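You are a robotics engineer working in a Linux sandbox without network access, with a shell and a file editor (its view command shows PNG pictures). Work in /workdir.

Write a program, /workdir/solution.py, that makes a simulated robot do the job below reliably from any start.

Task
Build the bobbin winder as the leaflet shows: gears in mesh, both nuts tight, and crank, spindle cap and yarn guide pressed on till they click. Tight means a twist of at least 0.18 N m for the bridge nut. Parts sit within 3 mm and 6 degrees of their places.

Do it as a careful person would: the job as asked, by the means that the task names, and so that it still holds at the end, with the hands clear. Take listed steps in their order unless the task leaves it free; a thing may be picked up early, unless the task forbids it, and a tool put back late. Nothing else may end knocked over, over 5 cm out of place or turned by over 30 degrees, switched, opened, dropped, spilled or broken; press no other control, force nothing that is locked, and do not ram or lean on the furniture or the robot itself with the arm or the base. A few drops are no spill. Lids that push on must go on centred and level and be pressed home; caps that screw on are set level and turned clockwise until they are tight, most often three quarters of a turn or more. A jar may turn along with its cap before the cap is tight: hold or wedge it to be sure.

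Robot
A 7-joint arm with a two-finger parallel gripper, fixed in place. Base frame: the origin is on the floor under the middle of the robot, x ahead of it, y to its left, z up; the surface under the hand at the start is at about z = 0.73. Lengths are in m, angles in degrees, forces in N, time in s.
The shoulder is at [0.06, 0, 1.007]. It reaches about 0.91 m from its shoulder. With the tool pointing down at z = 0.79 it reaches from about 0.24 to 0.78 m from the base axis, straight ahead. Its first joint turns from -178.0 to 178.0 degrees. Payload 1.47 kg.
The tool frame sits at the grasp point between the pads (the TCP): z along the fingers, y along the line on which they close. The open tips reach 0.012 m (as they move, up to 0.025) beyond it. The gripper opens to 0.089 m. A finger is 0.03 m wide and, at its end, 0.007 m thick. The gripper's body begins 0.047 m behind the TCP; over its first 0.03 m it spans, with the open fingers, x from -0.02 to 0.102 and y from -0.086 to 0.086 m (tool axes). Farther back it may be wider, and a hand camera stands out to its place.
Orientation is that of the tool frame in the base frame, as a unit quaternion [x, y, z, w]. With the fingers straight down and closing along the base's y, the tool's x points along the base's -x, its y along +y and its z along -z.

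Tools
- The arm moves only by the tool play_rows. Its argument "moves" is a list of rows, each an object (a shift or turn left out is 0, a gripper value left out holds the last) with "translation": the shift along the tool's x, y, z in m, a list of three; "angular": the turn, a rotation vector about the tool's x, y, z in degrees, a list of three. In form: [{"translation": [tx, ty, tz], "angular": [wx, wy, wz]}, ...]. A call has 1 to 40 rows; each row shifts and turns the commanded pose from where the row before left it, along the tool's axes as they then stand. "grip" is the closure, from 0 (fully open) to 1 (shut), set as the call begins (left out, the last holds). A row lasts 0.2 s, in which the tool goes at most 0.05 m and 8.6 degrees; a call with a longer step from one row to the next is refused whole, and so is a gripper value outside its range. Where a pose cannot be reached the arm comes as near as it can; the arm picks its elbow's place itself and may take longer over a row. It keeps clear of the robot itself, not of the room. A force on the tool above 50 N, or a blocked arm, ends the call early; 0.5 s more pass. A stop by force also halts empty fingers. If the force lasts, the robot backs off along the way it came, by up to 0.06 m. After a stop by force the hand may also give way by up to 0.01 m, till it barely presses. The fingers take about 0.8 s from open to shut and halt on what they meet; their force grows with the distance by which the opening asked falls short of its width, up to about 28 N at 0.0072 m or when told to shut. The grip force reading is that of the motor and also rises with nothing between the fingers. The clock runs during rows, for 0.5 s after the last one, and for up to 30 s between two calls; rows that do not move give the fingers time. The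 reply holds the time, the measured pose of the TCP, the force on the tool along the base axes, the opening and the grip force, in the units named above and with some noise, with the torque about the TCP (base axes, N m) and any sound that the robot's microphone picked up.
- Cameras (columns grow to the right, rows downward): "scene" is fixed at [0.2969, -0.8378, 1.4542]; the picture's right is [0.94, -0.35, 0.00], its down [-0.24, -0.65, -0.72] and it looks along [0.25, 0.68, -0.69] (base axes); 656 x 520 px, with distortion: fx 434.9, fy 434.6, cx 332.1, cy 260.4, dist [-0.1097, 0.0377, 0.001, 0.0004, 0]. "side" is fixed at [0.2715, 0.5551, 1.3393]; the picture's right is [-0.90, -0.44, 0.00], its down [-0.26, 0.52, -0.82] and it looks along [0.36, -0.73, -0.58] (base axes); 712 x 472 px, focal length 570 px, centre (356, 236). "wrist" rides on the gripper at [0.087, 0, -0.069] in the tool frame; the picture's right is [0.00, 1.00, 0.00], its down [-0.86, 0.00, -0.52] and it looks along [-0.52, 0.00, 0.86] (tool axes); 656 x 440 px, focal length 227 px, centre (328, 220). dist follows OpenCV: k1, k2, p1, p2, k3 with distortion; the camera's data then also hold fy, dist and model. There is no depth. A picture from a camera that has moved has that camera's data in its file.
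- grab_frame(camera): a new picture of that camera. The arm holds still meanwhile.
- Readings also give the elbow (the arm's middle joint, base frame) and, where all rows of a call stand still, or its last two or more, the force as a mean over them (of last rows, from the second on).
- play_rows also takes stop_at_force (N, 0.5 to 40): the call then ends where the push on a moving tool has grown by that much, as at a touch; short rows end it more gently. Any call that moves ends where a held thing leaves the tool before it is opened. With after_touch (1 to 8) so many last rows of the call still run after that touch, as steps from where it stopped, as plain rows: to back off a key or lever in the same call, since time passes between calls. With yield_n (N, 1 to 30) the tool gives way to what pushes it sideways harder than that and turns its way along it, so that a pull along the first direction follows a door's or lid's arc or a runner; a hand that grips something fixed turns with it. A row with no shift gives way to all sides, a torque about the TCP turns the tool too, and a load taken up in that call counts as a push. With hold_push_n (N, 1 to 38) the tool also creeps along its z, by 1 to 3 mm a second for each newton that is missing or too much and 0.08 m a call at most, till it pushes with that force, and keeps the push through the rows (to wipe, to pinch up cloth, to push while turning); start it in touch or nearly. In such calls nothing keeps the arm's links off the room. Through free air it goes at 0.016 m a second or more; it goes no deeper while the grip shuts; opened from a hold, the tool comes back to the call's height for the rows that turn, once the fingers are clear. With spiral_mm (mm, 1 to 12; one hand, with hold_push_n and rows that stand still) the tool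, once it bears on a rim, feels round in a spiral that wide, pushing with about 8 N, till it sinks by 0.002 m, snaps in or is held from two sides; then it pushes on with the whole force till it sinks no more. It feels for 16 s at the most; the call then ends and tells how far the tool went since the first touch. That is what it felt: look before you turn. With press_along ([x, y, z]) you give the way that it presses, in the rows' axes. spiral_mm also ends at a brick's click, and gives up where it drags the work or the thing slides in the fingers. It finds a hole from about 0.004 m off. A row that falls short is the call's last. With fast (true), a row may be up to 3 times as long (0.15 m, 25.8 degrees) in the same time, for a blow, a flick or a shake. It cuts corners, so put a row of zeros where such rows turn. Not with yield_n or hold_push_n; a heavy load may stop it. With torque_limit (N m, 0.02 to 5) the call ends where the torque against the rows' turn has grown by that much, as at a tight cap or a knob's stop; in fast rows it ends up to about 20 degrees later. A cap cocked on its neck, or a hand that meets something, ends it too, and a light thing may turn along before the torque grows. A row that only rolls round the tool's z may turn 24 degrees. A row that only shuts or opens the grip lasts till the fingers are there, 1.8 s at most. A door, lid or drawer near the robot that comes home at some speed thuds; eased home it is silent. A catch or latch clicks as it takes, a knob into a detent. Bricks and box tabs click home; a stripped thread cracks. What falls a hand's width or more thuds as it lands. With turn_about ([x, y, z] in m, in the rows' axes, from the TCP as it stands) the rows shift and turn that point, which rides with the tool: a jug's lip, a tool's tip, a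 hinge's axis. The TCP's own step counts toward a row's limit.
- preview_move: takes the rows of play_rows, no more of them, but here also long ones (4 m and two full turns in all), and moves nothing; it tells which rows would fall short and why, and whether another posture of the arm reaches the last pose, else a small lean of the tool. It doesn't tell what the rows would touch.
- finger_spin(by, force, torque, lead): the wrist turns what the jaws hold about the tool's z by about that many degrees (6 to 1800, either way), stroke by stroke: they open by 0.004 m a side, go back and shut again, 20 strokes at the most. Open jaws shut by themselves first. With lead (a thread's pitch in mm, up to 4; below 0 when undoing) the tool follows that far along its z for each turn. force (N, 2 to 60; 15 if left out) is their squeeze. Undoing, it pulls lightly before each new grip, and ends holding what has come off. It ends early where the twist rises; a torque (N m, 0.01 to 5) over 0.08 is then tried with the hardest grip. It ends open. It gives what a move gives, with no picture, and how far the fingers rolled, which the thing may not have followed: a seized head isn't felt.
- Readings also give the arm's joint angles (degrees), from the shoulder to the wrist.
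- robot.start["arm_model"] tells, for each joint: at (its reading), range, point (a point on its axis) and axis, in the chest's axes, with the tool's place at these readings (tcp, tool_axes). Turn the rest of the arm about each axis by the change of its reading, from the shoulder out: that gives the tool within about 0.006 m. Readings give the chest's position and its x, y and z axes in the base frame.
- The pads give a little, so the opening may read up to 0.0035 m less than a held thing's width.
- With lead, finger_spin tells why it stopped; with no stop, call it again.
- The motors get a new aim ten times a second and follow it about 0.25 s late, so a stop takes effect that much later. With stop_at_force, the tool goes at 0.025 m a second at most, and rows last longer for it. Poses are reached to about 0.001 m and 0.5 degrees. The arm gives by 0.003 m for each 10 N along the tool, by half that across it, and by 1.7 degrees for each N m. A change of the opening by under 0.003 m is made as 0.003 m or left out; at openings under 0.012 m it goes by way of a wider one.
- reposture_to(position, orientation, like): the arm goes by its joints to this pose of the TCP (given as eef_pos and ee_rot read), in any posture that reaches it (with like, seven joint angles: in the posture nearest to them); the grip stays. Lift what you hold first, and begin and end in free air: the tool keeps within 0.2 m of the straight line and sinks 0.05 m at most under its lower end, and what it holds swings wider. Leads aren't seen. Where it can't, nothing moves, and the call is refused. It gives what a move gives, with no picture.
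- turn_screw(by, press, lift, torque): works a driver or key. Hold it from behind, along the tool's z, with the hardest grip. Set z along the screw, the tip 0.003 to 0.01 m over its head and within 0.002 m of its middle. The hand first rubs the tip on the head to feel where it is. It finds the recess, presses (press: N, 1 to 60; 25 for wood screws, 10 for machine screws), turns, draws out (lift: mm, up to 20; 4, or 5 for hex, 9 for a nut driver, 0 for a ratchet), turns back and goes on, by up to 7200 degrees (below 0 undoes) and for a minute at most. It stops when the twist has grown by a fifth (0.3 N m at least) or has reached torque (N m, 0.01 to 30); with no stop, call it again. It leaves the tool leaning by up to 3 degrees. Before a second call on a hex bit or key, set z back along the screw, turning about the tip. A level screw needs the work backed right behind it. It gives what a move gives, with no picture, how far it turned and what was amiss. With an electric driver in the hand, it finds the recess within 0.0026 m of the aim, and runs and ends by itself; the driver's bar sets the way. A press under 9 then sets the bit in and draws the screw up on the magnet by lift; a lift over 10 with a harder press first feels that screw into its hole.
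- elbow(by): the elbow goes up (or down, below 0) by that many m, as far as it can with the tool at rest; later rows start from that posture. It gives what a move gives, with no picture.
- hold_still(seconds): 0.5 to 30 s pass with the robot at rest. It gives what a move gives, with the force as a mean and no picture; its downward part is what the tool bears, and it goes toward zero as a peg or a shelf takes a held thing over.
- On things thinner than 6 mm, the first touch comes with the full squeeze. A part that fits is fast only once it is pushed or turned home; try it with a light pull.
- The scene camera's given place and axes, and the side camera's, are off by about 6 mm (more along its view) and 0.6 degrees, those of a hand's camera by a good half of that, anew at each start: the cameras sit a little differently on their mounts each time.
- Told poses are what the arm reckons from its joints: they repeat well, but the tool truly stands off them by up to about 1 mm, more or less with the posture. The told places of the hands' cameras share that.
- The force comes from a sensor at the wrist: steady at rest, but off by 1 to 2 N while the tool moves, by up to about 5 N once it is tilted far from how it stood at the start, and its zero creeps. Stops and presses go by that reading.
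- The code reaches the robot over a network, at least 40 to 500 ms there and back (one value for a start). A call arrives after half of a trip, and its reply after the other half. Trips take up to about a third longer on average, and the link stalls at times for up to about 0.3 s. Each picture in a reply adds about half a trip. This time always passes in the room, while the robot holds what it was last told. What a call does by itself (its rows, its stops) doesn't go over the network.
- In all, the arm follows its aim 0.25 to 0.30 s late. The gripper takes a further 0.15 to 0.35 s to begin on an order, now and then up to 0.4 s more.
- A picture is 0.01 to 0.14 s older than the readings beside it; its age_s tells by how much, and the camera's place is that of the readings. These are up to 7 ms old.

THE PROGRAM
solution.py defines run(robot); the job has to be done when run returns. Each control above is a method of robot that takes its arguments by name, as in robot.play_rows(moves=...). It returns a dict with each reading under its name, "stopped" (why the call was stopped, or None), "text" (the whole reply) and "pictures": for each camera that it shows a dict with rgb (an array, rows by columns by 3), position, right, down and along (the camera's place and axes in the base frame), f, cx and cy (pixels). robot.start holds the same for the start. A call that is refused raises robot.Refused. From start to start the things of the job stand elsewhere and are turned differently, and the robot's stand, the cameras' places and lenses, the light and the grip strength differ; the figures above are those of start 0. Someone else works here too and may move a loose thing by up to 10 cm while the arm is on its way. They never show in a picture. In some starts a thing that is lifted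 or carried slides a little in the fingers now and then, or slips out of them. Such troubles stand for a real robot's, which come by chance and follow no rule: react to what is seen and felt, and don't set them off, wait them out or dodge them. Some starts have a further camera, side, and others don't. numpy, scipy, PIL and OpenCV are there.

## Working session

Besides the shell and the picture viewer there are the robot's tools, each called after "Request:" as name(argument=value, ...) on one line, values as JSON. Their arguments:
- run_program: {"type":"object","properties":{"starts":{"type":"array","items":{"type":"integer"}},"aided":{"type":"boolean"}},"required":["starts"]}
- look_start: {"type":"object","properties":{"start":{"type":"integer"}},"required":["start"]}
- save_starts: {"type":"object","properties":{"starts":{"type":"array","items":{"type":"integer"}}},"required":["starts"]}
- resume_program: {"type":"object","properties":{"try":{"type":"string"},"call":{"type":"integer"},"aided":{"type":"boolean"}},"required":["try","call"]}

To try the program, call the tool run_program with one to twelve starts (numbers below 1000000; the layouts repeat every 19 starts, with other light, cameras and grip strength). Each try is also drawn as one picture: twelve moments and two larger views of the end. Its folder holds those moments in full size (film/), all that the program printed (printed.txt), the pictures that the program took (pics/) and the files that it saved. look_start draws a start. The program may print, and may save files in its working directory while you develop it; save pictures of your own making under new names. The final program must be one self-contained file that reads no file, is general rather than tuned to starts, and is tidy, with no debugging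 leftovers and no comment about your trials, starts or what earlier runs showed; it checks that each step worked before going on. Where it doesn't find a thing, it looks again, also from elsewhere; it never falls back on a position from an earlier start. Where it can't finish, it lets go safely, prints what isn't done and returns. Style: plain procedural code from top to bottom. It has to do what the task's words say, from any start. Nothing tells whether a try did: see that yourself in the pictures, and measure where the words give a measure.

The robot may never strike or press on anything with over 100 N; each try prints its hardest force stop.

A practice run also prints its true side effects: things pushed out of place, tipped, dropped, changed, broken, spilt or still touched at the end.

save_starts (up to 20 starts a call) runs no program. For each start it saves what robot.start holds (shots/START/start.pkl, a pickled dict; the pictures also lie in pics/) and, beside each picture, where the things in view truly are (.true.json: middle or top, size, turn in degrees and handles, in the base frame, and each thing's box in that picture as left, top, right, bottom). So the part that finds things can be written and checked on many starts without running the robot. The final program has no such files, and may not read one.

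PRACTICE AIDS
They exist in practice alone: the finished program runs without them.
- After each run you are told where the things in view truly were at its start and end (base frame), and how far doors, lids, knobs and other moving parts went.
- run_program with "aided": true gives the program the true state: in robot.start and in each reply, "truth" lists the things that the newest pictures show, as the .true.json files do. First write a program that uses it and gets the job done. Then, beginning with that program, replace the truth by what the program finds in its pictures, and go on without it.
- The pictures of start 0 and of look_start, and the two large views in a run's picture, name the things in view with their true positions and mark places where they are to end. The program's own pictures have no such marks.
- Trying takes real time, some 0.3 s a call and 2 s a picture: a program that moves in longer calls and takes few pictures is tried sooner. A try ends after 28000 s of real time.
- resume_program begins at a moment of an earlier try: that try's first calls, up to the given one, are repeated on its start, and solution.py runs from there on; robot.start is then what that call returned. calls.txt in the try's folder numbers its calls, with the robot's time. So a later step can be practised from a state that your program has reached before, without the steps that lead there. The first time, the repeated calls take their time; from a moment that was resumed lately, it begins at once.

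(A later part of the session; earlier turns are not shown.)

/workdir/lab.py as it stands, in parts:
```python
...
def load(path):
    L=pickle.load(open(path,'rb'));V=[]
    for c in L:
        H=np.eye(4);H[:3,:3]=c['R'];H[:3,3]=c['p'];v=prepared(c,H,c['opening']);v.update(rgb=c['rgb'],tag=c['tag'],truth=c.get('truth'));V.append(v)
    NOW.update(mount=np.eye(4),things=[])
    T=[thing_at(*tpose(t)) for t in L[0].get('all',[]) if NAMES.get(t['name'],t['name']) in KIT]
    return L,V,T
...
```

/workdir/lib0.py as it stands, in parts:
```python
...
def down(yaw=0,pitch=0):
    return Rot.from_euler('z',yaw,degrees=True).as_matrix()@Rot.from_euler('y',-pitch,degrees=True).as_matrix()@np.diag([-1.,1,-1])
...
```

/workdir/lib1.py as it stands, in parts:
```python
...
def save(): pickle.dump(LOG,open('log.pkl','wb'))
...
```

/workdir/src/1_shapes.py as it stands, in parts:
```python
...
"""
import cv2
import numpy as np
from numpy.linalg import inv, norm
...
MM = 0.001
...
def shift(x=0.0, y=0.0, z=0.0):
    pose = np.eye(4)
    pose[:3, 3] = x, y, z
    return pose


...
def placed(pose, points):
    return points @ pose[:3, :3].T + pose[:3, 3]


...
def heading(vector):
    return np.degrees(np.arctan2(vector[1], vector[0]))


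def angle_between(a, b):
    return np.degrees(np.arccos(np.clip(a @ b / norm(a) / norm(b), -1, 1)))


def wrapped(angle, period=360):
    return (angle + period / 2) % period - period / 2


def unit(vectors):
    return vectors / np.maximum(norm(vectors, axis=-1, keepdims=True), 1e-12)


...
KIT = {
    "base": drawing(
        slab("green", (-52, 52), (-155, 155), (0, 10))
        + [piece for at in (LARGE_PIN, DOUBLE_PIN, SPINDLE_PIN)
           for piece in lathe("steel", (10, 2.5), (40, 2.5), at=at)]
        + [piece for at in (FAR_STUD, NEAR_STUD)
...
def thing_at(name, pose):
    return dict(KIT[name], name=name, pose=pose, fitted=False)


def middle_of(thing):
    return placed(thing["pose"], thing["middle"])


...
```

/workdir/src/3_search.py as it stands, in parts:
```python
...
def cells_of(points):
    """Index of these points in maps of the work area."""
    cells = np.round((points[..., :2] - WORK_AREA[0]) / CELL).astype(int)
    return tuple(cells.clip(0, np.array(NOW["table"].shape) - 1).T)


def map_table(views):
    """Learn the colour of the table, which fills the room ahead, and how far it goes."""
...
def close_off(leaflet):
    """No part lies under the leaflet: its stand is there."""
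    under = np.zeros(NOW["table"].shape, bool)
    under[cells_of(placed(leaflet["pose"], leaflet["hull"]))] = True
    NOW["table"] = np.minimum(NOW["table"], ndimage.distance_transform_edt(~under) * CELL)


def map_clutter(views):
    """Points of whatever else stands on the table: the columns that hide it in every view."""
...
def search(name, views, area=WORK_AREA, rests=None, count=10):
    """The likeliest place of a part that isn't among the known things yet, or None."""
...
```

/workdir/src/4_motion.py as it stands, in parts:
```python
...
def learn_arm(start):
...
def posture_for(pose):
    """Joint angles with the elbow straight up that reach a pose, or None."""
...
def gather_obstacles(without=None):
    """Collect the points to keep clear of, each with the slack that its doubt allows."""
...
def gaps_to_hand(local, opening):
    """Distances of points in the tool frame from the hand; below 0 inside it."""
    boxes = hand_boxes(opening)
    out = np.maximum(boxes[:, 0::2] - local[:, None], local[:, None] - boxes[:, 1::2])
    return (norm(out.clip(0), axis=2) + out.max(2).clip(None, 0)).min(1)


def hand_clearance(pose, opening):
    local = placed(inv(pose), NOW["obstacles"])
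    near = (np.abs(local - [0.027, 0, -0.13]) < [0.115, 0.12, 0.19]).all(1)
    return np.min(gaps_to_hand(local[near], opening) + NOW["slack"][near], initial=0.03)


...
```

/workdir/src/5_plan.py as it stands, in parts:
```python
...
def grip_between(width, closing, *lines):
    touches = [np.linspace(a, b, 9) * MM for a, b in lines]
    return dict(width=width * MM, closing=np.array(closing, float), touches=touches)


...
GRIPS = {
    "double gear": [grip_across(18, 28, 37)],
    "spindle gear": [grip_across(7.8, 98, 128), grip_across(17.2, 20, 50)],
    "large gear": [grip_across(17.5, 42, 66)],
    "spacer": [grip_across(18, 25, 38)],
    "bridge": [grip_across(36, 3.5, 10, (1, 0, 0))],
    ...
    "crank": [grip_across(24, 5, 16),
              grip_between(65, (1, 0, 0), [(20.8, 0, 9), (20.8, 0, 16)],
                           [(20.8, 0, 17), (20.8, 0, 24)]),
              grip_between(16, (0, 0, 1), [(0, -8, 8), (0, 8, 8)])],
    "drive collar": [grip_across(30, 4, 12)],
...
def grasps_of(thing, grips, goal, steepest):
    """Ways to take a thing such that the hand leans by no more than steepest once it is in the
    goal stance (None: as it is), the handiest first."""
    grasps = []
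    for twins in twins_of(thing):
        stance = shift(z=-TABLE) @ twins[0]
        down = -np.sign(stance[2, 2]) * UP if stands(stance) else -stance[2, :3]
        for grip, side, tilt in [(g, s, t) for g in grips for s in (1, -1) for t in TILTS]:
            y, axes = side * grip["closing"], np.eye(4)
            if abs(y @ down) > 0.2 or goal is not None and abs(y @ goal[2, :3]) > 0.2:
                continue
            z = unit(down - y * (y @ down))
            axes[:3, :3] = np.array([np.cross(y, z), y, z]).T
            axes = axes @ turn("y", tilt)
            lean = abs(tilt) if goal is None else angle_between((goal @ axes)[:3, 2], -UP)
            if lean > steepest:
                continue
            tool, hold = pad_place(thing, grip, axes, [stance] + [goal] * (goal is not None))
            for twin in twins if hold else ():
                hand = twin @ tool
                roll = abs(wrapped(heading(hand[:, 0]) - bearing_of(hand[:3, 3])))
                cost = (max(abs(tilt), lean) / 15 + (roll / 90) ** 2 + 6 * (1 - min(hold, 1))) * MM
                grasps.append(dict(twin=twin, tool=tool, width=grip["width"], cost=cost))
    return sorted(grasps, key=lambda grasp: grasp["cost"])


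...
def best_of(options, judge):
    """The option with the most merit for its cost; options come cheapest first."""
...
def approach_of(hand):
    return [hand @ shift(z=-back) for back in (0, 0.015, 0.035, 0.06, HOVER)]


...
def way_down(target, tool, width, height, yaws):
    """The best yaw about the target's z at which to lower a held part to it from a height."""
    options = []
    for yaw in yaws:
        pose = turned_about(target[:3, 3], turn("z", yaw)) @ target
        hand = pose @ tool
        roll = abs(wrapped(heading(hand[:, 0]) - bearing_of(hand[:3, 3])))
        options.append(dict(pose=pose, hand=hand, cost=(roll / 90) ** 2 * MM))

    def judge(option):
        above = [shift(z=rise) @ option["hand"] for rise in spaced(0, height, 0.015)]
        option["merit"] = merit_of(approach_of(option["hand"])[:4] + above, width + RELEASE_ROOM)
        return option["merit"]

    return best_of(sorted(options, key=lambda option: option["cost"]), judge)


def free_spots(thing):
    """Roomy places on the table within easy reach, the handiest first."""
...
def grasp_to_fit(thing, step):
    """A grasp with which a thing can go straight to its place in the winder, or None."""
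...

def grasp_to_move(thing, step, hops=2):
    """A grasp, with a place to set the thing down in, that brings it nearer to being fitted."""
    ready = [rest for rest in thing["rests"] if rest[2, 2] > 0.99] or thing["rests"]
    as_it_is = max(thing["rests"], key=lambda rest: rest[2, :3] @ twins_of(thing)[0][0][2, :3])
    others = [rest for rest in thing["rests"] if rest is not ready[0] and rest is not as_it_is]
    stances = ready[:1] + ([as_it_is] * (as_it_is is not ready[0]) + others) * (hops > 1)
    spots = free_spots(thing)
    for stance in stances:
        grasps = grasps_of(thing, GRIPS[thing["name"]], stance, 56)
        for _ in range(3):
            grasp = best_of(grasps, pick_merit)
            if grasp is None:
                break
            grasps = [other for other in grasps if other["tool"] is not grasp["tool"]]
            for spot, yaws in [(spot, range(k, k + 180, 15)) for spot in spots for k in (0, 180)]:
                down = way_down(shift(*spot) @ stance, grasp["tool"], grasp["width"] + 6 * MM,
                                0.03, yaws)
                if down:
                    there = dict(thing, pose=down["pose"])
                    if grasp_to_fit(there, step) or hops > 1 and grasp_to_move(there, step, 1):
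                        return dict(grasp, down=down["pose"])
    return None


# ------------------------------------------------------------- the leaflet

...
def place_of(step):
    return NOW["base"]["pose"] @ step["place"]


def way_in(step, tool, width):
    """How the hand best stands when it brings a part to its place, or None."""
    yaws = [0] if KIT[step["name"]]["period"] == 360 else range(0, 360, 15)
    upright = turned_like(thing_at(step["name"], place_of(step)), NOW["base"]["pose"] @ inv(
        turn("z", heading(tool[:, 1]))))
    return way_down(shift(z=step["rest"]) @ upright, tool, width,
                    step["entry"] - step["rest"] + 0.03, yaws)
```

```bash
cd /workdir && sed -n '/^def run/,$p' runs/008_start14/solution.py | tail -45; cut -c1-230 runs/008_start14/printed.txt | tail -30
```

```text
def run(robot):
    begin(robot);b=ST['b'];ST['grasp']=np.array([0,0,.7549]);z=.7549
    for n,k,y in (('double gear',0,.012),('spindle gear',0,-.0405),('large gear',0,.072),('spacer',0,.135),('spacer',1,-.082),('bridge',0,.0265)): moved(th(n,k),b+[0,y],.01)
    xy=b+[0,.0265]
    go(robot,[*xy,z+.09],hand(90),step=.01,stop_at_force=5)
    fine(robot,[*xy,z+.076],hand(90),True);tt(robot,'bridge')
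    probe(robot,.035,5);tt(robot,'bridge')
    release(robot,.05);tt(robot,'bridge')
    az=pick(robot,th('bridge nut'),.026,.0015);xy=b+[0,.135]
    over(robot,xy,.075,90);tt(robot,'bridge nut')
    probe(robot,.015,4);tt(robot,'bridge nut')
    r=note(robot.play_rows(moves=[Z]*5,hold_push_n=5));sh('push',r);tt(robot,'bridge nut')
    roll(robot,90,hold_push_n=4,astep=15,torque_limit=.25);tt(robot,'bridge nut');print(ST['q'])
    r=grip(robot,.036,2);sh('open',r);tt(robot,'bridge nut')
    roll(robot,-90,astep=22.5)
    r=grip(robot,0,1);sh('shut',r)
    roll(robot,90,hold_push_n=4,astep=15,torque_limit=.25);tt(robot,'bridge nut');print(ST['q'])
    r=grip(robot,.036,2);sh('open',r);tt(robot,'bridge nut')
    roll(robot,-90,astep=22.5)
    save()
  fine [ 0.   0.3 -0.3] [0.24 0.08 0.  ]
   truth [('bridge', [0.563, 0.237, 0.811], -90.0, 0, [0.805, 0.816])]
probe t 240.2 p [0.5635, 0.2369, 0.8028] rise 47.9 F [0.6, -0.4, -0.2] T [-0.04, 0.05, 0.01] o 0.0361 g 27.7 | stopped in row 18: the force on the tool changed by as much as was asked
   truth [('bridge', [0.563, 0.237, 0.783], -90.0, 0, [0.778, 0.788])]
   truth [('bridge', [0.563, 0.237, 0.783], -90.0, 0, [0.778, 0.788])]
closed az -30 t 256.2 p [0.4723, -0.0875, 0.7567] rise 0.0 F [-0.1, -0.4, -0.2] T [0.07, 0.0, 0.0] o 0.0258 g 27.5 | 
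  fine [-0.5  0.2  0.9] [ 0.24 -0.08  0.32]
   truth [('bridge nut', [0.563, 0.344, 0.812], -132.0, 0, [0.806, 0.818]), ('bridge nut', [0.483, -0.145, 0.736], -139.0, 0, [0.73, 0.742])]
probe t 266.5 p [0.5625, 0.3458, 0.8204] rise 63.7 F [0.2, 0.1, 0.2] T [0.05, 0.05, 0.01] o 0.0258 g 27.8 | stopped in row 8: the force on the tool changed by as much as was asked
   truth [('bridge nut', [0.563, 0.345, 0.8], -131.0, 0, [0.794, 0.806]), ('bridge nut', [0.483, -0.145, 0.736], -139.0, 0, [0.73, 0.742])]
push t 268.8 p [0.5625, 0.3458, 0.8204] rise 63.7 F [-2.1, -0.2, 4.5] T [0.01, 0.11, 0.0] o 0.0258 g 28.3 | 
   truth [('bridge nut', [0.563, 0.345, 0.8], -131.0, 0, [0.794, 0.806]), ('bridge nut', [0.483, -0.145, 0.736], -139.0, 0, [0.73, 0.742])]
roll 90 t 271.2 p [0.5632, 0.3451, 0.8201] rise 63.4 F [-0.9, -1.0, 2.9] T [0.03, 0.07, 0.01] o 0.0258 g 27.9 | 
   truth [('bridge nut', [0.563, 0.345, 0.8], 139.0, 0, [0.794, 0.806]), ('bridge nut', [0.483, -0.145, 0.736], -139.0, 0, [0.73, 0.742])]
[ 45.1  36.7 -13.3  91.4  10.   52.9  28.1]
open t 273.0 p [0.5633, 0.3453, 0.8181] rise 61.4 F [0.4, -0.1, -0.4] T [0.03, 0.06, -0.01] o 0.0361 g 0.1 | 
   truth [('bridge nut', [0.563, 0.345, 0.8], 139.0, 0, [0.794, 0.806]), ('bridge nut', [0.483, -0.145, 0.736], -139.0, 0, [0.73, 0.742])]
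roll -90 t 275.1 p [0.5628, 0.3462, 0.818] rise 61.3 F [0.3, 0.0, -0.3] T [0.03, 0.04, -0.02] o 0.0361 g 0.2 | 
shut t 276.5 p [0.5626, 0.3456, 0.8179] rise 61.2 F [-0.6, -0.3, 0.0] T [0.01, 0.07, 0.0] o 0.0255 g 28.0 | 
roll 90 t 278.5 p [0.5629, 0.3454, 0.8177] rise 61.0 F [-1.9, -1.6, 4.0] T [-0.03, 0.06, 0.01] o 0.0255 g 28.2 | 
   truth [('bridge nut', [0.563, 0.345, 0.799], 49.0, 0, [0.793, 0.805]), ('bridge nut', [0.483, -0.145, 0.736], -139.0, 0, [0.73, 0.742])]
[ 43.5  36.8 -11.1  91.3   8.   52.6  29.6]
open t 281.0 p [0.5628, 0.3454, 0.8177] rise 61.0 F [0.1, -0.3, -0.4] T [0.06, 0.01, -0.01] o 0.0357 g 0.1 | 
   truth [('bridge nut', [0.563, 0.345, 0.799], 49.0, 0, [0.793, 0.805]), ('bridge nut', [0.483, -0.145, 0.736], -139.0, 0, [0.73, 0.742])]
roll -90 t 283.2 p [0.563, 0.3455, 0.8141] rise 57.4 F [0.3, -0.2, -0.4] T [0.04, 0.04, -0.01] o 0.0357 g 0.2 | 
```

```bash
cd /workdir && sed -n '/^def run/,$p' runs/014_start14/solution.py | tail -30; cut -c1-330 runs/014_start14/printed.txt | tail -22;  cut -c1-330 runs/013_start14/printed.txt | tail -30
```

```text
def run(robot):
    begin(robot);b=ST['b']
    for n,k,y in (('double gear',0,.012),('spindle gear',0,-.0405),('large gear',0,.072),('spacer',0,.135),('spacer',1,-.082),('bridge',0,.0265),('bridge nut',0,.135),('crank',0,.05),('drive collar',0,-.04),('wooden bobbin',0,-.04),('spindle cap',0,-.04)): moved(th(n,k),b+[0,y],.01)
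    xy=b+[-.028,-.13]
    up(robot,1.0);grip(robot,.0889);orbit(robot,th('tension disc'),(-130,-60),.03)
    pick(robot,th('tension disc'),.032,.001);over(robot,xy,.066,-90);tt(robot,'tension disc')
    probe(robot,.03,4);tt(robot,'tension disc');release(robot,.045);tt(robot,'tension disc')
    c=np.array([.543,-.268,.738]);R=hand(-24)
    take(robot,tcp_for(c,R,.016,.007),R,.04);up(robot,.85);R=hand(90);c=np.array([.5,-.3,.738]);p=tcp_for(c,R,.016,.007)
    jump(robot,[p[0],p[1],.85],R);fine(robot,p+[0,0,.01],R);lower(robot,.015,3);grip(robot,.04,3);up(robot,.85);tt(robot,'yarn guide')
    t=now('yarn guide');c=np.array(t['centre']);c[2]=.7385;a=t['yaw']-90;R=hand(a,45)
    C=c-u(a)*.003
    take(robot,tcp_for(C,R,.016,.004,-.008),R,.04);tt(robot,'yarn guide')
    up(robot,.9);R2=hand(-90,-45);xy=b+[.028,-.13]
    p=tcp_for([*xy,.73+.0265+.036+.006],R2,.016,.004,-.008)
    jump(robot,p+[0,-.03,.1],R2);fine(robot,p+[0,0,.02],R2);fine(robot,p,R2,True);tt(robot,'yarn guide');ST['grasp']=p-[0,0,.0325]
    lower(robot,.025,5);tt(robot,'yarn guide');snap(robot,'scene');grip(robot,.04,3);tt(robot,'yarn guide')
    go(robot,ST['p']-R2[:,2]*.04);tt(robot,'yarn guide')
    up(robot,1.0);jump(robot,[*xy,.97],hand(-90));grip(robot,0,1);fine(robot,[*xy,.73+.088+.0245+.006],hand(-90));ST['grasp']=np.array([0,0,.7545])
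    probe(robot,.025,3,tag='touch')
    d=np.r_[-.26*(xy-[.06,0])/np.linalg.norm(xy-[.06,0]),-1];d=ST['R'].T@d/np.linalg.norm(d)
    for F in (10,20,30,38): sh('press %d'%F,note(robot.play_rows(moves=[Z]*6,hold_push_n=F,press_along=d.tolist())))
    up(robot,.97);tt(robot,'yarn guide')
    R=hand(-12,15);C=np.array([.757,-.149,.739]);take(robot,tcp_for(C,R,.024,.004),R,.045)
    up(robot,.85);xy=b+[-.028,-.13];R=hand(-90,15);p=tcp_for([*xy,.73+.066+.009],R,.024,.004);ST['grasp']=p-[0,0,.066]
    jump(robot,[.6,-.1,.95],hand(-50,15));jump(robot,[p[0],p[1],.95],R);fine(robot,p+[0,0,.01],R);fine(robot,p,R,True);lower(robot,.03);release(robot,.04);tt(robot,'tension weight','tension disc')
    save()
lower t 866.3 p [0.5002, -0.3002, 0.7564] rise 0.1 F [0.5, -0.6, -0.1] T [0.13, 0.08, 0.0] o 0.0156 g 28.3 | stopped in row 8: the force on the tool changed by as much as was asked
   truth [('yarn guide', [0.5, -0.301, 0.738], -7.0, 89, [0.727, 0.75])]
took t 886.1 p [0.5015, -0.2891, 0.7594] rise 0.0 F [0.8, -0.4, -1.7] T [-0.16, 0.08, -0.1] o 0.0156 g 27.9 | 
   truth [('yarn guide', [0.5, -0.302, 0.738], -14.0, 89, [0.727, 0.75])]
  fine [ 0.1 -0.2  0.1] [ 0.08 -0.06  0.15]
   truth [('yarn guide', [0.591, 0.08, 0.795], -79.0, 2, [0.761, 0.828])]
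lower t 898.0 p [0.5917, 0.0592, 0.7896] rise 14.4 F [0.3, -0.8, 1.0] T [0.08, 0.13, 0.04] o 0.0156 g 28.1 | stopped in row 12: the force on the tool changed by as much as was asked
   truth [('yarn guide', [0.592, 0.08, 0.776], -79.0, 1, [0.743, 0.81])]
   truth [('yarn guide', [0.591, 0.08, 0.776], -78.0, 0, [0.743, 0.809])]
   truth [('yarn guide', [0.591, 0.08, 0.776], -78.0, 0, [0.743, 0.809])]
touch t 913.2 p [0.5905, 0.0799, 0.8335] rise 79.0 F [1.0, -0.6, -0.3] T [0.13, 0.14, 0.0] o 0.0 g 22.5 | stopped in row 11: the force on the tool changed by as much as was asked
press 10 t 915.2 p [0.5912, 0.0796, 0.8335] rise 79.0 F [-0.7, -0.4, 11.0] T [0.1, 0.17, -0.01] o 0.0 g 23.2 | 
press 20 t 917.2 p [0.59, 0.0799, 0.8324] rise 77.9 F [-5.1, -0.7, 22.5] T [0.11, 0.27, -0.01] o 0.0 g 22.1 | heard: snap
press 30 t 919.2 p [0.5898, 0.0799, 0.8324] rise 77.9 F [-7.4, -2.0, 33.2] T [0.11, 0.34, 0.0] o 0.0 g 21.6 | 
press 38 t 921.2 p [0.5898, 0.0799, 0.8323] rise 77.8 F [-11.2, -2.5, 42.8] T [0.1, 0.44, 0.0] o 0.0 g 22.4 | 
go [0.5898 0.0799 0.97  ] err [ -4.   -1.  -27.5] [-0.24  1.22 -0.08] None [0.9, -0.4, -0.6] [  8.  13.   1. 105.  -0.  62.  99.]
   truth [('yarn guide', [0.591, 0.08, 0.775], -78.0, 0, [0.742, 0.808])]
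took t 936.6 p [0.7521, -0.1476, 0.7588] rise 0.1 F [0.6, -0.8, -0.8] T [0.15, 0.04, 0.02] o 0.0236 g 28.2 | 
jump True [ 17.   6.  -1. 112. -16.  67. 113.] [ 12.   6.   5. 112. -16.  66. 114.] [-0.3    -0.0037 -0.2   ] 3.1000000000000227
  fine [ 0.2 -0.5  0.4] [-0.03 -0.08  0.01]
lower t 950.5 p [0.5353, 0.0851, 0.8079] rise 48.7 F [0.3, -0.9, -0.4] T [0.12, 0.06, -0.03] o 0.0236 g 27.7 | stopped in row 12: the force on the tool changed by as much as was asked
   truth [('tension disc', [0.536, 0.08, 0.774], -41.0, 0, [0.77, 0.779]), ('tension weight', [0.535, 0.08, 0.788], 37.0, 0, [0.779, 0.797])]
press 35 t 696.2 p [0.5661, 0.2837, 0.8457] rise 91.2 F [-12.1, -7.0, 34.1] T [-0.23, 0.37, -0.01] o 0.0 g 21.9 | heard: snap
go [0.5661 0.2837 0.97  ] err [ -1.5  -1.6 -23.1] [-0.08  0.4  -0.16] None [0.3, -0.5, -1.4] [ 29.  22.   0.  92.  -0.  66. 120.]
   truth [('crank', [0.563, 0.262, 0.826], -89.0, 0, [0.806, 0.846])]
closed az 0 t 710.4 p [0.5953, -0.0646, 0.7569] rise 0.2 F [0.4, -0.6, -0.6] T [0.11, 0.07, -0.02] o 0.03 g 27.5 | 
  fine [0.4 0.2 0.3] [0.11 0.   0.  ]
   truth [('drive collar', [0.564, 0.17, 0.891], -32.0, 0, [0.885, 0.897])]
probe t 720.6 p [0.5631, 0.1697, 0.8968] rise 140.1 F [0.2, -0.3, -0.8] T [0.07, 0.06, -0.02] o 0.03 g 27.6 | stopped in row 6: the force on the tool changed by as much as was asked
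   truth [('drive collar', [0.564, 0.17, 0.876], -32.0, 0, [0.87, 0.882])]
   truth [('drive collar', [0.563, 0.17, 0.798], -19.0, 0, [0.792, 0.804])]
closed az 0 t 735.9 p [0.7395, -0.0791, 0.8018] rise 0.0 F [0.5, -0.7, -0.7] T [0.14, 0.09, -0.02] o 0.0395 g 27.7 | 
  fine [0.1 0.3 0.2] [ 0.   -0.11  0.  ]
   truth [('wooden bobbin', [0.564, 0.17, 0.918], 134.0, 0, [0.885, 0.951])]
probe t 748.8 p [0.5638, 0.1701, 0.876] rise 74.2 F [0.4, -1.0, -0.2] T [0.16, 0.1, -0.02] o 0.0395 g 28.1 | stopped in row 23: the force on the tool changed by as much as was asked
   truth [('drive collar', [0.564, 0.17, 0.798], -19.0, 1, [0.792, 0.804]), ('wooden bobbin', [0.564, 0.17, 0.837], 134.0, 1, [0.804, 0.871])]
closed az 0 t 764.4 p [0.4348, 0.0619, 0.7581] rise -0.1 F [0.6, -0.7, -0.8] T [0.13, 0.1, -0.01] o 0.022 g 27.8 | 
  fine [-0.6  0.1  0.1] [-0.11  0.11  0.  ]
   truth [('spindle cap', [0.564, 0.169, 0.894], -161.0, 0, [0.885, 0.903])]
probe t 773.8 p [0.5629, 0.1698, 0.9006] rise 142.4 F [0.3, -0.7, 0.1] T [0.11, 0.11, -0.01] o 0.022 g 28.2 | stopped in row 10: the force on the tool changed by as much as was asked
   truth [('spindle cap', [0.565, 0.17, 0.881], -161.0, 0, [0.872, 0.89])]
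press 8 t 776.2 p [0.5637, 0.1704, 0.9002] rise 142.0 F [-1.1, -0.9, 8.2] T [0.09, 0.15, -0.01] o 0.022 g 28.1 | 
press 15 t 778.2 p [0.5647, 0.1707, 0.9002] rise 142.0 F [-1.5, -1.1, 13.4] T [0.07, 0.13, -0.01] o 0.022 g 27.7 | 
press 25 t 780.2 p [0.5657, 0.1706, 0.8965] rise 138.3 F [-5.3, -2.8, 22.4] T [0.05, 0.16, -0.02] o 0.022 g 28.1 | heard: snap
   truth [('spindle cap', [0.567, 0.171, 0.88], -161.0, 2, [0.871, 0.89])]
go [0.5652 0.1704 0.95  ] err [ -2.2  -1.2 -16.5] [0.23 1.15 0.  ] None [0.4, -0.5, -1.1] [ 18.  13.   0. 106.   0.  61.  18.]
touch t 792.9 p [0.5633, 0.1697, 0.9136] rise 159.1 F [0.6, -0.5, -0.1] T [0.11, 0.08, -0.01] o 0.0 g 22.6 | stopped in row 7: the force on the tool changed by as much as was asked
press 10 t 794.9 p [0.5647, 0.1702, 0.9135] rise 159.0 F [-0.5, -0.9, 10.6] T [0.07, 0.14, -0.01] o 0.0 g 22.5 | 
press 20 t 796.9 p [0.5662, 0.1706, 0.9137] rise 159.2 F [-1.9, -1.6, 19.7] T [0.08, 0.15, -0.01] o 0.0 g 21.8 | 
press 35 t 798.9 p [0.5675, 0.1713, 0.9136] rise 159.1 F [-8.0, -3.5, 34.7] T [0.03, 0.32, -0.01] o 0.0 g 22.1 | 
go [0.5675 0.1713 0.97  ] err [ -4.5  -0.5 -25.5] [-0.34  0.8   0.  ] None [0.6, -0.8, -0.8] [ 18.  12.   1. 105.   0.  62.  18.]
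   truth [('spindle cap', [0.563, 0.17, 0.88], -161.0, 0, [0.871, 0.889])]
```

```bash
cd /workdir && python - <<'E'
import re
p='src/5_plan.py';s=open(p).read()
s=s.replace('''              grip_between(65, (1, 0, 0), [(20.8, 0, 9), (20.8, 0, 16)],
                           [(20.8, 0, 17), (20.8, 0, 24)]),
''','''              grip_between(65, (1, 0, 0), [(-12, 0, 12), (-12, 0, 16)],
                           [(53.6, 0, 18), (53.6, 0, 24)]),
''')
s=s.replace('''            z = unit(down - y * (y @ down))
            axes[:3, :3] = np.array([np.cross(y, z), y, z]).T
''','''            y = unit(y - down * (y @ down))
            axes[:3, :3] = np.array([np.cross(y, down), y, down]).T
''')
s=s.replace("options.append(dict(pose=pose, hand=hand, cost=","options.append(dict(yaw=yaw, pose=pose, hand=hand, cost=")
a=s.index('def grasp_to_move');b=s.index('# ------------------------------------------------------------- the leaflet')
s=s[:a]+'''def ways_to_move(thing, stance):
    """Grasps of a thing, each with a pose in this stance to set it down in."""
    grasps, spots = grasps_of(thing, GRIPS[thing["name"]], stance, 56), free_spots(thing)
    for _ in range(3):
        grasp = best_of(grasps, pick_merit)
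        for spot in spots if grasp else ():
            yaws = range(0, 360, 15)
            while down := way_down(shift(*spot) @ stance, grasp["tool"], grasp["width"] + 6 * MM,
                                   0.03, yaws):
                yield dict(grasp, down=down["pose"])
                yaws = [yaw for yaw in yaws if abs(wrapped(yaw - down["yaw"])) > 70]
        grasps = [other for other in grasps if grasp and other["tool"] is not grasp["tool"]]


def grasp_to_move(thing, step, hops=2):
    """A grasp, with a pose to set the thing down in, that brings it nearer to being fitted."""
    ready = max(thing["rests"], key=lambda rest: rest[2, 2])
    for grasp in ways_to_move(thing, ready):
        if grasp_to_fit(dict(thing, pose=grasp["down"]), step):
            return grasp
    for stance in thing["rests"] * (hops > 1):
        for grasp in islice(ways_to_move(thing, stance), 4):
            if grasp_to_move(dict(thing, pose=grasp["down"]), step, hops - 1):
                return grasp
    return None


'''+s[b:]
a=s.index('def way_in')
s=s[:a]+'''def way_in(step, tool, width):
    """How the hand best stands when it brings a part to its place, or None."""
    keyed = KIT[step["name"]]["period"] == 360
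    yaws = [0] if keyed else np.arange(0, 360, 15) - heading(tool[:, 1])
    return way_down(shift(z=step["rest"]) @ place_of(step), tool, width,
                    step["entry"] - step["rest"] + 0.03, yaws)


'''
open(p,'w').write(s)
p='src/1_shapes.py';s=open(p).read()
s=s.replace('"""\nimport cv2','"""\nfrom itertools import islice\n\nimport cv2')
open(p,'w').write(s)
E
python -V; export OMP_NUM_THREADS=1 OPENBLAS_NUM_THREADS=1; (python t3.py 19 20 21 22 23 > /tmp/a.txt 2>&1 &  python t3.py 24 25 26 27 28 > /tmp/b.txt 2>&1; wait); cat /tmp/a.txt /tmp/b.txt | sed 's/tilt /t/g; s/ q[4-7] / /g; s/ low [0-9.]*//g'
```

```text
Python 3.13.15
START 19
  spindle gear   10.1s pick[az 4 t34 57 -4 26 6 m 11] put [0.64 0.07][az -30 t34 119 -61 24 93] pick[az 0 t0 96 0 53 6 m 12] in[az -29 t0 106 0 51 5 m 12]
  crank          0.9s pick[az -69 t0 114 0 35 16 m 12] put [ 0.35 -0.44][az -135 t0 115 0 35 78] pick[az -135 t-34 100 36 61 42-2.6 m 11] put [ 0.35 -0.42][az -55 t54 148 0 -66 0-0.8] pick[az 29 t0 120 0 33 -88 m 12] in[az -89 t0 116 0 45 76 m 9]
START 20
  bridge         0.6s NO PLAN [ 0.7025 -0.0909  0.735 ]
  nut            12.9s pick[az -20 t35 53 -1 20 1 m 10] put [ 0.47 -0.19][az -29 t34 156 9 -33 0] pick[az -29 t0 133 0 28 4 m 12] in[az -75 t0 104 0 47 62 m 8]
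  crank          0.4s pick[az -110 t54 109 -77 55 142-0.7 m 10] put [ 0.37 -0.43][az -85 t-35 66 13 89 20-2.6] pick[az 0 t0 112 0 36 -52 m 12] in[az 89 t0 106 0 48 -86 m 9]
  bobbin         4.8s pick[az -38 t35 69 -11 17 15 m 12] put [ 0.43 -0.45][az -105 t35 114 -59 35 111] pick[az -45 t0 100 0 47 -5 m 12] in[az -15 t0 103 0 54 6 m 12]
START 21
  crank          1.1s pick[az 20 t0 146 0 23 -23 m 10] put [0.39 0.32][az 45 t0 132 0 28 0] pick[az 45 t-34 90 0 81 0-2.6 m 12] put [0.35 0.32][az 49 t54 159 -2 -78 -1-0.8] pick[az 135 t0 136 0 27 -89 m 12] in[az -89 t0 117 0 44 99 m 9]
  drive collar   11.3s pick[az -19 t55 70 -26 -16 20 m 11] put [ 0.41 -0.45][az 29 t54 94 58 69 -139] pick[az -45 t0 104 0 40 -7 m 12] in[az 0 t0 118 0 45 -3 m 10]
  bobbin         3.5s pick[az -42 t25 73 -4 28 7 m 12] put [ 0.41 -0.45][az -15 t25 121 45 21 -80] pick[az -45 t0 103 0 45 -7 m 12] in[az 0 t0 116 0 50 -3 m 12]
START 22
  spacer         5.2s pick[az 33 t14 75 2 37 -7 m 12] put [0.37 0.47][az 59 t14 122 2 16 -5] pick[az 59 t0 106 0 41 -3 m 12] in[az 90 t0 116 0 39 -74 m 4]
  crank          0.9s pick[az -21 t0 158 0 19 12 m 12] put [ 0.34 -0.28][az -120 t0 144 0 24 74] pick[az 60 t-35 141 -61 40 -37-2.6 m 11] put [ 0.36 -0.32][az -40 t54 159 -9 -77 -4-0.8] pick[az -135 t0 135 0 27 86 m 12] in[az 90 t0 118 0 44 -80 m 9]
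  tension disc   5.9s pick[az -18 t14 64 1 40 -3 m 12] put [ 0.47 -0.41][az -45 t14 116 0 16 0] pick[az -45 t0 102 0 41 0 m 12] in[az 30 t0 123 0 37 -44 m 10]
START 23
  spacer         5.9s pick[az -2 t14 78 -3 36 9 m 12] put [0.64 0.07][az 0 t14 115 -5 19 11] pick[az 0 t0 98 0 45 6 m 12] in[az -90 t0 119 0 37 83 m 4]
  nut            22.3s pick[az -49 t45 42 9 12 -11 m 6] put [ 0.41 -0.27][az -45 t45 159 12 -55 3] pick[az -45 t0 135 0 27 7 m 12] in[az -75 t0 102 0 48 46 m 8]
  crank          1.6s pick[az -67 t0 86 0 47 26 m 9] put [ 0.43 -0.44][az -120 t0 102 0 40 70] pick[az -120 t-34 79 31 72 43-2.6 m 11] put [ 0.44 -0.42][az -40 t54 137 -12 -57 0-0.8] pick[az -135 t0 105 0 39 85 m 12] in[az 89 t0 115 0 45 -103 m 9]
  bobbin         6.5s pick[az -49 t34 65 -8 19 12 m 12] put [ 0.43 -0.43][az -105 t35 117 -60 36 113] pick[az -45 t0 104 0 45 -4 m 12] in[az -30 t0 104 0 54 5 m 12]
  tension disc   16.2s pick[az -1 t54 51 79 26 -98 m 6] put [ 0.43 -0.43][az -45 t54 137 -8 -56 0] pick[az -45 t0 105 0 39 -4 m 12] in[az -75 t0 102 0 45 41 m 10]
  yarn guide     3.8s pick[az 42 t24 54 29 57 -90-3.2 m 9] put [ 0.37 -0.42][az 0 t24 123 54 25 -105-3.2] pick[az -90 t-34 72 16 85 23 m 7] in[az 59 t54 67 50 82 -130 m 4]
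START 24
  double gear    5.3s pick[az 144 t-54 69 -66 60 -60 m 11] put [0.39 0.31][az 0 t-54 77 23 100 22] pick[az 29 t0 132 0 32 13 m 12] in[az 15 t0 117 0 39 -1 m 11]
  spacer         7.8s pick[az 45 t34 67 18 16 -25 m 11] put [0.39 0.47][az 59 t34 133 -18 -18 9] pick[az 59 t0 103 0 43 -4 m 12] in[az 60 t0 120 0 37 -56 m 5]
  crank          0.9s pick[az -55 t14 65 -12 43 42-2.1 m 11] put [ 0.51 -0.29][az 0 t14 124 27 18 -58-2.1] pick[az 180 t-35 126 95 18 55-2.6 m 10] put [ 0.5  -0.27][az -25 t54 146 -10 -64 -2-0.8] pick[az -120 t0 118 0 34 85 m 12] in[az 90 t0 111 0 46 -70 m 9]
START 25
  double gear    7.7s pick[az -172 t-54 46 -72 31 -87 m 5] put [0.39 0.47][az 135 t-54 73 -45 86 -42] pick[az 60 t0 103 0 43 -4 m 12] in[az 15 t0 117 0 39 -1 m 11]
  nut            8.5s pick[az 15 t25 70 30 38 -69 m 11] put [ 0.49 -0.39][az -74 t25 117 -52 16 81] pick[az -44 t0 101 0 41 2 m 12] in[az 30 t0 105 0 46 -3 m 8]
  crank          0.8s pick[az -91 t0 138 0 26 69 m 12] put [ 0.4 -0.2][az -29 t0 140 0 25 -2] pick[az 60 t-35 135 -48 47 -34-2.6 m 11] put [ 0.4  -0.26][az -40 t54 160 6 -80 3-0.8] pick[az 45 t0 138 0 26 -84 m 12] in[az -89 t0 111 0 46 109 m 9]
  yarn guide     6.0s pick[az -12 t0 59 0 59 3-1.2 m 10] put [ 0.55 -0.22][az -30 t0 112 0 36 5-1.2] pick[az -120 t54 89 -49 78 142 m 11] in[az 30 t-33 65 -13 91 -21 m 9]
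START 26
  spindle gear   20.6s pick[az 31 t45 50 -4 16 4 m 9] put [0.37 0.47][az 59 t45 142 -11 -25 5] pick[az 59 t0 104 0 51 -3 m 12] in[az 0 t0 118 0 47 2 m 12]
  crank          0.4s pick[az -120 t-34 119 54 45 47-2.6 m 11] put [ 0.46 -0.3 ][az -40 t54 149 7 -67 1-0.8] pick[az 45 t0 122 0 32 -83 m 12] in[az -89 t0 115 0 45 104 m 9]
  tension weight 10.3s pick[az -27 t24 64 3 28 -7 m 12] put [ 0.55 -0.31][az 0 t25 117 53 16 -81] pick[az -30 t0 102 0 41 -2 m 12] in[az -14 t0 125 0 38 6 m 3]
START 27
  spacer         6.0s pick[az 28 t14 62 -2 43 7 m 11] put [0.41 0.33][az 14 t14 137 -27 15 54] pick[az 45 t0 126 0 33 -1 m 12] in[az 60 t0 119 0 37 -68 m 5]
  crank          1.3s pick[az -56 t25 67 -18 29 36-2.9 m 9] put [ 0.45 -0.2 ][az -30 t24 153 9 -15 -3-2.9] pick[az -30 t-34 94 1 79 1-2.6 m 12] put [ 0.44 -0.21][az -25 t54 159 -6 -79 -3-0.8] pick[az -120 t0 136 0 27 87 m 12] in[az 90 t0 117 0 44 -80 m 9]
  spindle cap    5.3s pick[az -64 t14 70 -9 40 32 m 12] put [ 0.49 -0.39][az -45 t14 116 -2 16 4] pick[az -45 t0 101 0 41 2 m 12] in[az 0 t0 115 0 53 -3 m 5]
  tension disc   6.6s pick[az -21 t25 66 4 27 -7 m 12] put [ 0.47 -0.25][az -90 t25 131 -56 26 113] pick[az -30 t0 126 0 30 -1 m 12] in[az 30 t0 123 0 37 -44 m 10]
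  yarn guide     5.0s pick[az -94 t0 89 0 46 63-1.2 m 12] put [ 0.53 -0.28][az -30 t0 110 0 37 0-1.2] pick[az -120 t54 93 -53 73 141 m 11] in[az 30 t-33 66 -18 88 -28 m 9]
START 28
  spindle gear   15.7s pick[az 21 t44 55 -12 14 15 m 9] put [0.37 0.47][az 59 t45 142 -11 -25 5] pick[az 59 t0 104 0 51 -3 m 12] in[az 0 t0 117 0 48 -3 m 12]
  crank          0.5s pick[az -79 t55 79 -81 45 123-0.7 m 7] put [ 0.41 -0.42][az -100 t-35 70 21 83 31-2.6] pick[az -15 t0 105 0 39 -34 m 12] in[az 89 t0 117 0 44 -80 m 9]
  yarn guide     3.1s pick[az -101 t0 104 0 39 68-1.2 m 6] put [ 0.45 -0.24][az -30 t0 131 0 28 -1-1.2] pick[az -120 t45 118 -51 59 145 m 10] in[az -75 t-44 70 30 88 37 m 8]
```

```bash
cd /workdir && export OMP_NUM_THREADS=1 OPENBLAS_NUM_THREADS=1 && cat > t4.py <<'E'
from lab import *
CAL=pickle.load(open('cal.pkl','rb'))
s=int(sys.argv[1]);nm=sys.argv[2]
L,V,T=load(f'runs/016_start{s}/log.pkl');V=V[:9];learn_arm(L[0]['start'])
NOW['mount']=CAL[s][0];T=[thing_at(*x) for x in CAL[s][1] if x[0]!='yarn guide'];map_table(V)
NOW.update(things=T,held=None,bumps=np.zeros((0,3)),base=[t for t in T if t['name']=='base'][0])
T.append(search('leaflet',V));close_off(T[-1]);T.append(search('yarn guide',V));map_clutter(V)
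for st in STEPS:
    t=[t for t in T if t['name']==st['name'] and not t['fitted']][0]
    if t['name']==nm: break
    t['pose']=place_of(st);t['fitted']=True
gather_obstacles(t)
print([(x['name'],middle_of(x).round(3)) for x in T if norm(middle_of(x)-middle_of(t))<.2],heading(t['pose'][:,1]))
for g in grasps_of(t,GRIPS[nm],t['rests'][0],56):
    h=g['twin']@g['tool'];w=g['width']+PICK_ROOM
    loc=placed(inv(h),NOW['obstacles']);d=gaps_to_hand(loc,w)+NOW['slack'];k=d.argmin()
    print(round(heading(h[:,0])),round(angle_between(h[:3,2],-UP)),[round(hand_clearance(p,w)*1e3,1) for p in approach_of(h)],posture_for(h) is not None,NOW['obstacles'][k],NOW['slack'][k])
I=np.dstack([(NOW['table']>0)*80]*3).astype(np.uint8)
for t in NOW['things']: I[cells_of(placed(t['pose'],t['hull']))]=(0,120,0)
P=NOW['clutter'];h=(P[:,2]-TABLE)*1e3;I[cells_of(P)]=np.c_[np.clip(h*8,0,255),np.clip(h*4-100,0,255),np.clip(255-h*8,0,255)]
Image.fromarray(cv2.resize(I[::-1,::-1],None,fx=2,fy=2,interpolation=0)).save('v/a.png')
E
python t4.py 20 bridge
```

```text
[('spindle gear', array([ 0.613, -0.08 ,  0.81 ])), ('double gear', array([ 0.613, -0.028,  0.758])), ('large gear', array([0.613, 0.032, 0.778])), ('spacer', array([ 0.613, -0.122,  0.759])), ('bridge', array([ 0.703, -0.091,  0.735])), ('base', array([ 0.613, -0.04 ,  0.766]))] 91.56554892827239
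-88 0 [np.float64(0.2), np.float64(9.9), np.float64(18.9), np.float64(18.8), np.float64(19.2)] True [ 0.6646 -0.0819  0.74  ] 0.0
92 0 [np.float64(0.2), np.float64(9.9), np.float64(18.9), np.float64(18.8), np.float64(19.2)] True [ 0.6646 -0.0819  0.74  ] 0.0
-88 15 [np.float64(0.6), np.float64(9.5), np.float64(18.8), np.float64(18.8), np.float64(19.6)] True [ 0.6646 -0.0939  0.74  ] 0.0
-88 15 [np.float64(0.4), np.float64(9.7), np.float64(21.2), np.float64(24.7), np.float64(30.0)] True [ 0.6646 -0.0909  0.74  ] 0.0
92 15 [np.float64(0.4), np.float64(9.7), np.float64(21.2), np.float64(24.7), np.float64(30.0)] True [ 0.6646 -0.0909  0.74  ] 0.0
92 15 [np.float64(0.6), np.float64(9.5), np.float64(18.8), np.float64(18.8), np.float64(19.6)] True [ 0.6646 -0.0939  0.74  ] 0.0
-88 25 [np.float64(0.7), np.float64(8.9), np.float64(18.9), np.float64(21.1), np.float64(29.2)] True [ 0.6646 -0.0909  0.74  ] 0.0
-88 25 [np.float64(1.0), np.float64(9.1), np.float64(25.1), np.float64(30.0), np.float64(30.0)] True [ 0.6646 -0.0909  0.74  ] 0.0
92 25 [np.float64(1.0), np.float64(9.1), np.float64(25.1), np.float64(30.0), np.float64(30.0)] True [ 0.6646 -0.0909  0.74  ] 0.0
92 25 [np.float64(0.7), np.float64(8.9), np.float64(18.9), np.float64(21.1), np.float64(29.2)] True [ 0.6646 -0.0909  0.74  ] 0.0
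-88 35 [np.float64(0.5), np.float64(8.0), np.float64(22.4), np.float64(30.0), np.float64(30.0)] True [ 0.6646 -0.0939  0.74  ] 0.0
-88 35 [np.float64(0.8), np.float64(7.6), np.float64(22.1), np.float64(30.0), np.float64(30.0)] True [ 0.6646 -0.0909  0.74  ] 0.0
92 35 [np.float64(0.8), np.float64(7.6), np.float64(22.1), np.float64(30.0), np.float64(30.0)] True [ 0.6646 -0.0909  0.74  ] 0.0
92 35 [np.float64(0.5), np.float64(8.0), np.float64(22.4), np.float64(30.0), np.float64(30.0)] True [ 0.6646 -0.0939  0.74  ] 0.0
-88 45 [np.float64(0.9), np.float64(7.2), np.float64(14.4), np.float64(26.0), np.float64(30.0)] True [ 0.6646 -0.0939  0.74  ] 0.0
-88 45 [np.float64(0.7), np.float64(6.6), np.float64(18.4), np.float64(30.0), np.float64(30.0)] True [ 0.6646 -0.0879  0.74  ] 0.0
92 45 [np.float64(0.7), np.float64(6.6), np.float64(18.4), np.float64(30.0), np.float64(30.0)] True [ 0.6646 -0.0879  0.74  ] 0.0
-88 55 [np.float64(0.3), np.float64(5.7), np.float64(13.7), np.float64(16.0), np.float64(16.0)] True [ 0.6646 -0.0879  0.74  ] 0.0
92 45 [np.float64(0.9), np.float64(7.2), np.float64(18.8), np.float64(30.0), np.float64(30.0)] True [ 0.6646 -0.0939  0.74  ] 0.0
92 55 [np.float64(0.6), np.float64(6.5), np.float64(14.4), np.float64(28.0), np.float64(30.0)] False [ 0.6646 -0.097   0.74  ] 0.0
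```

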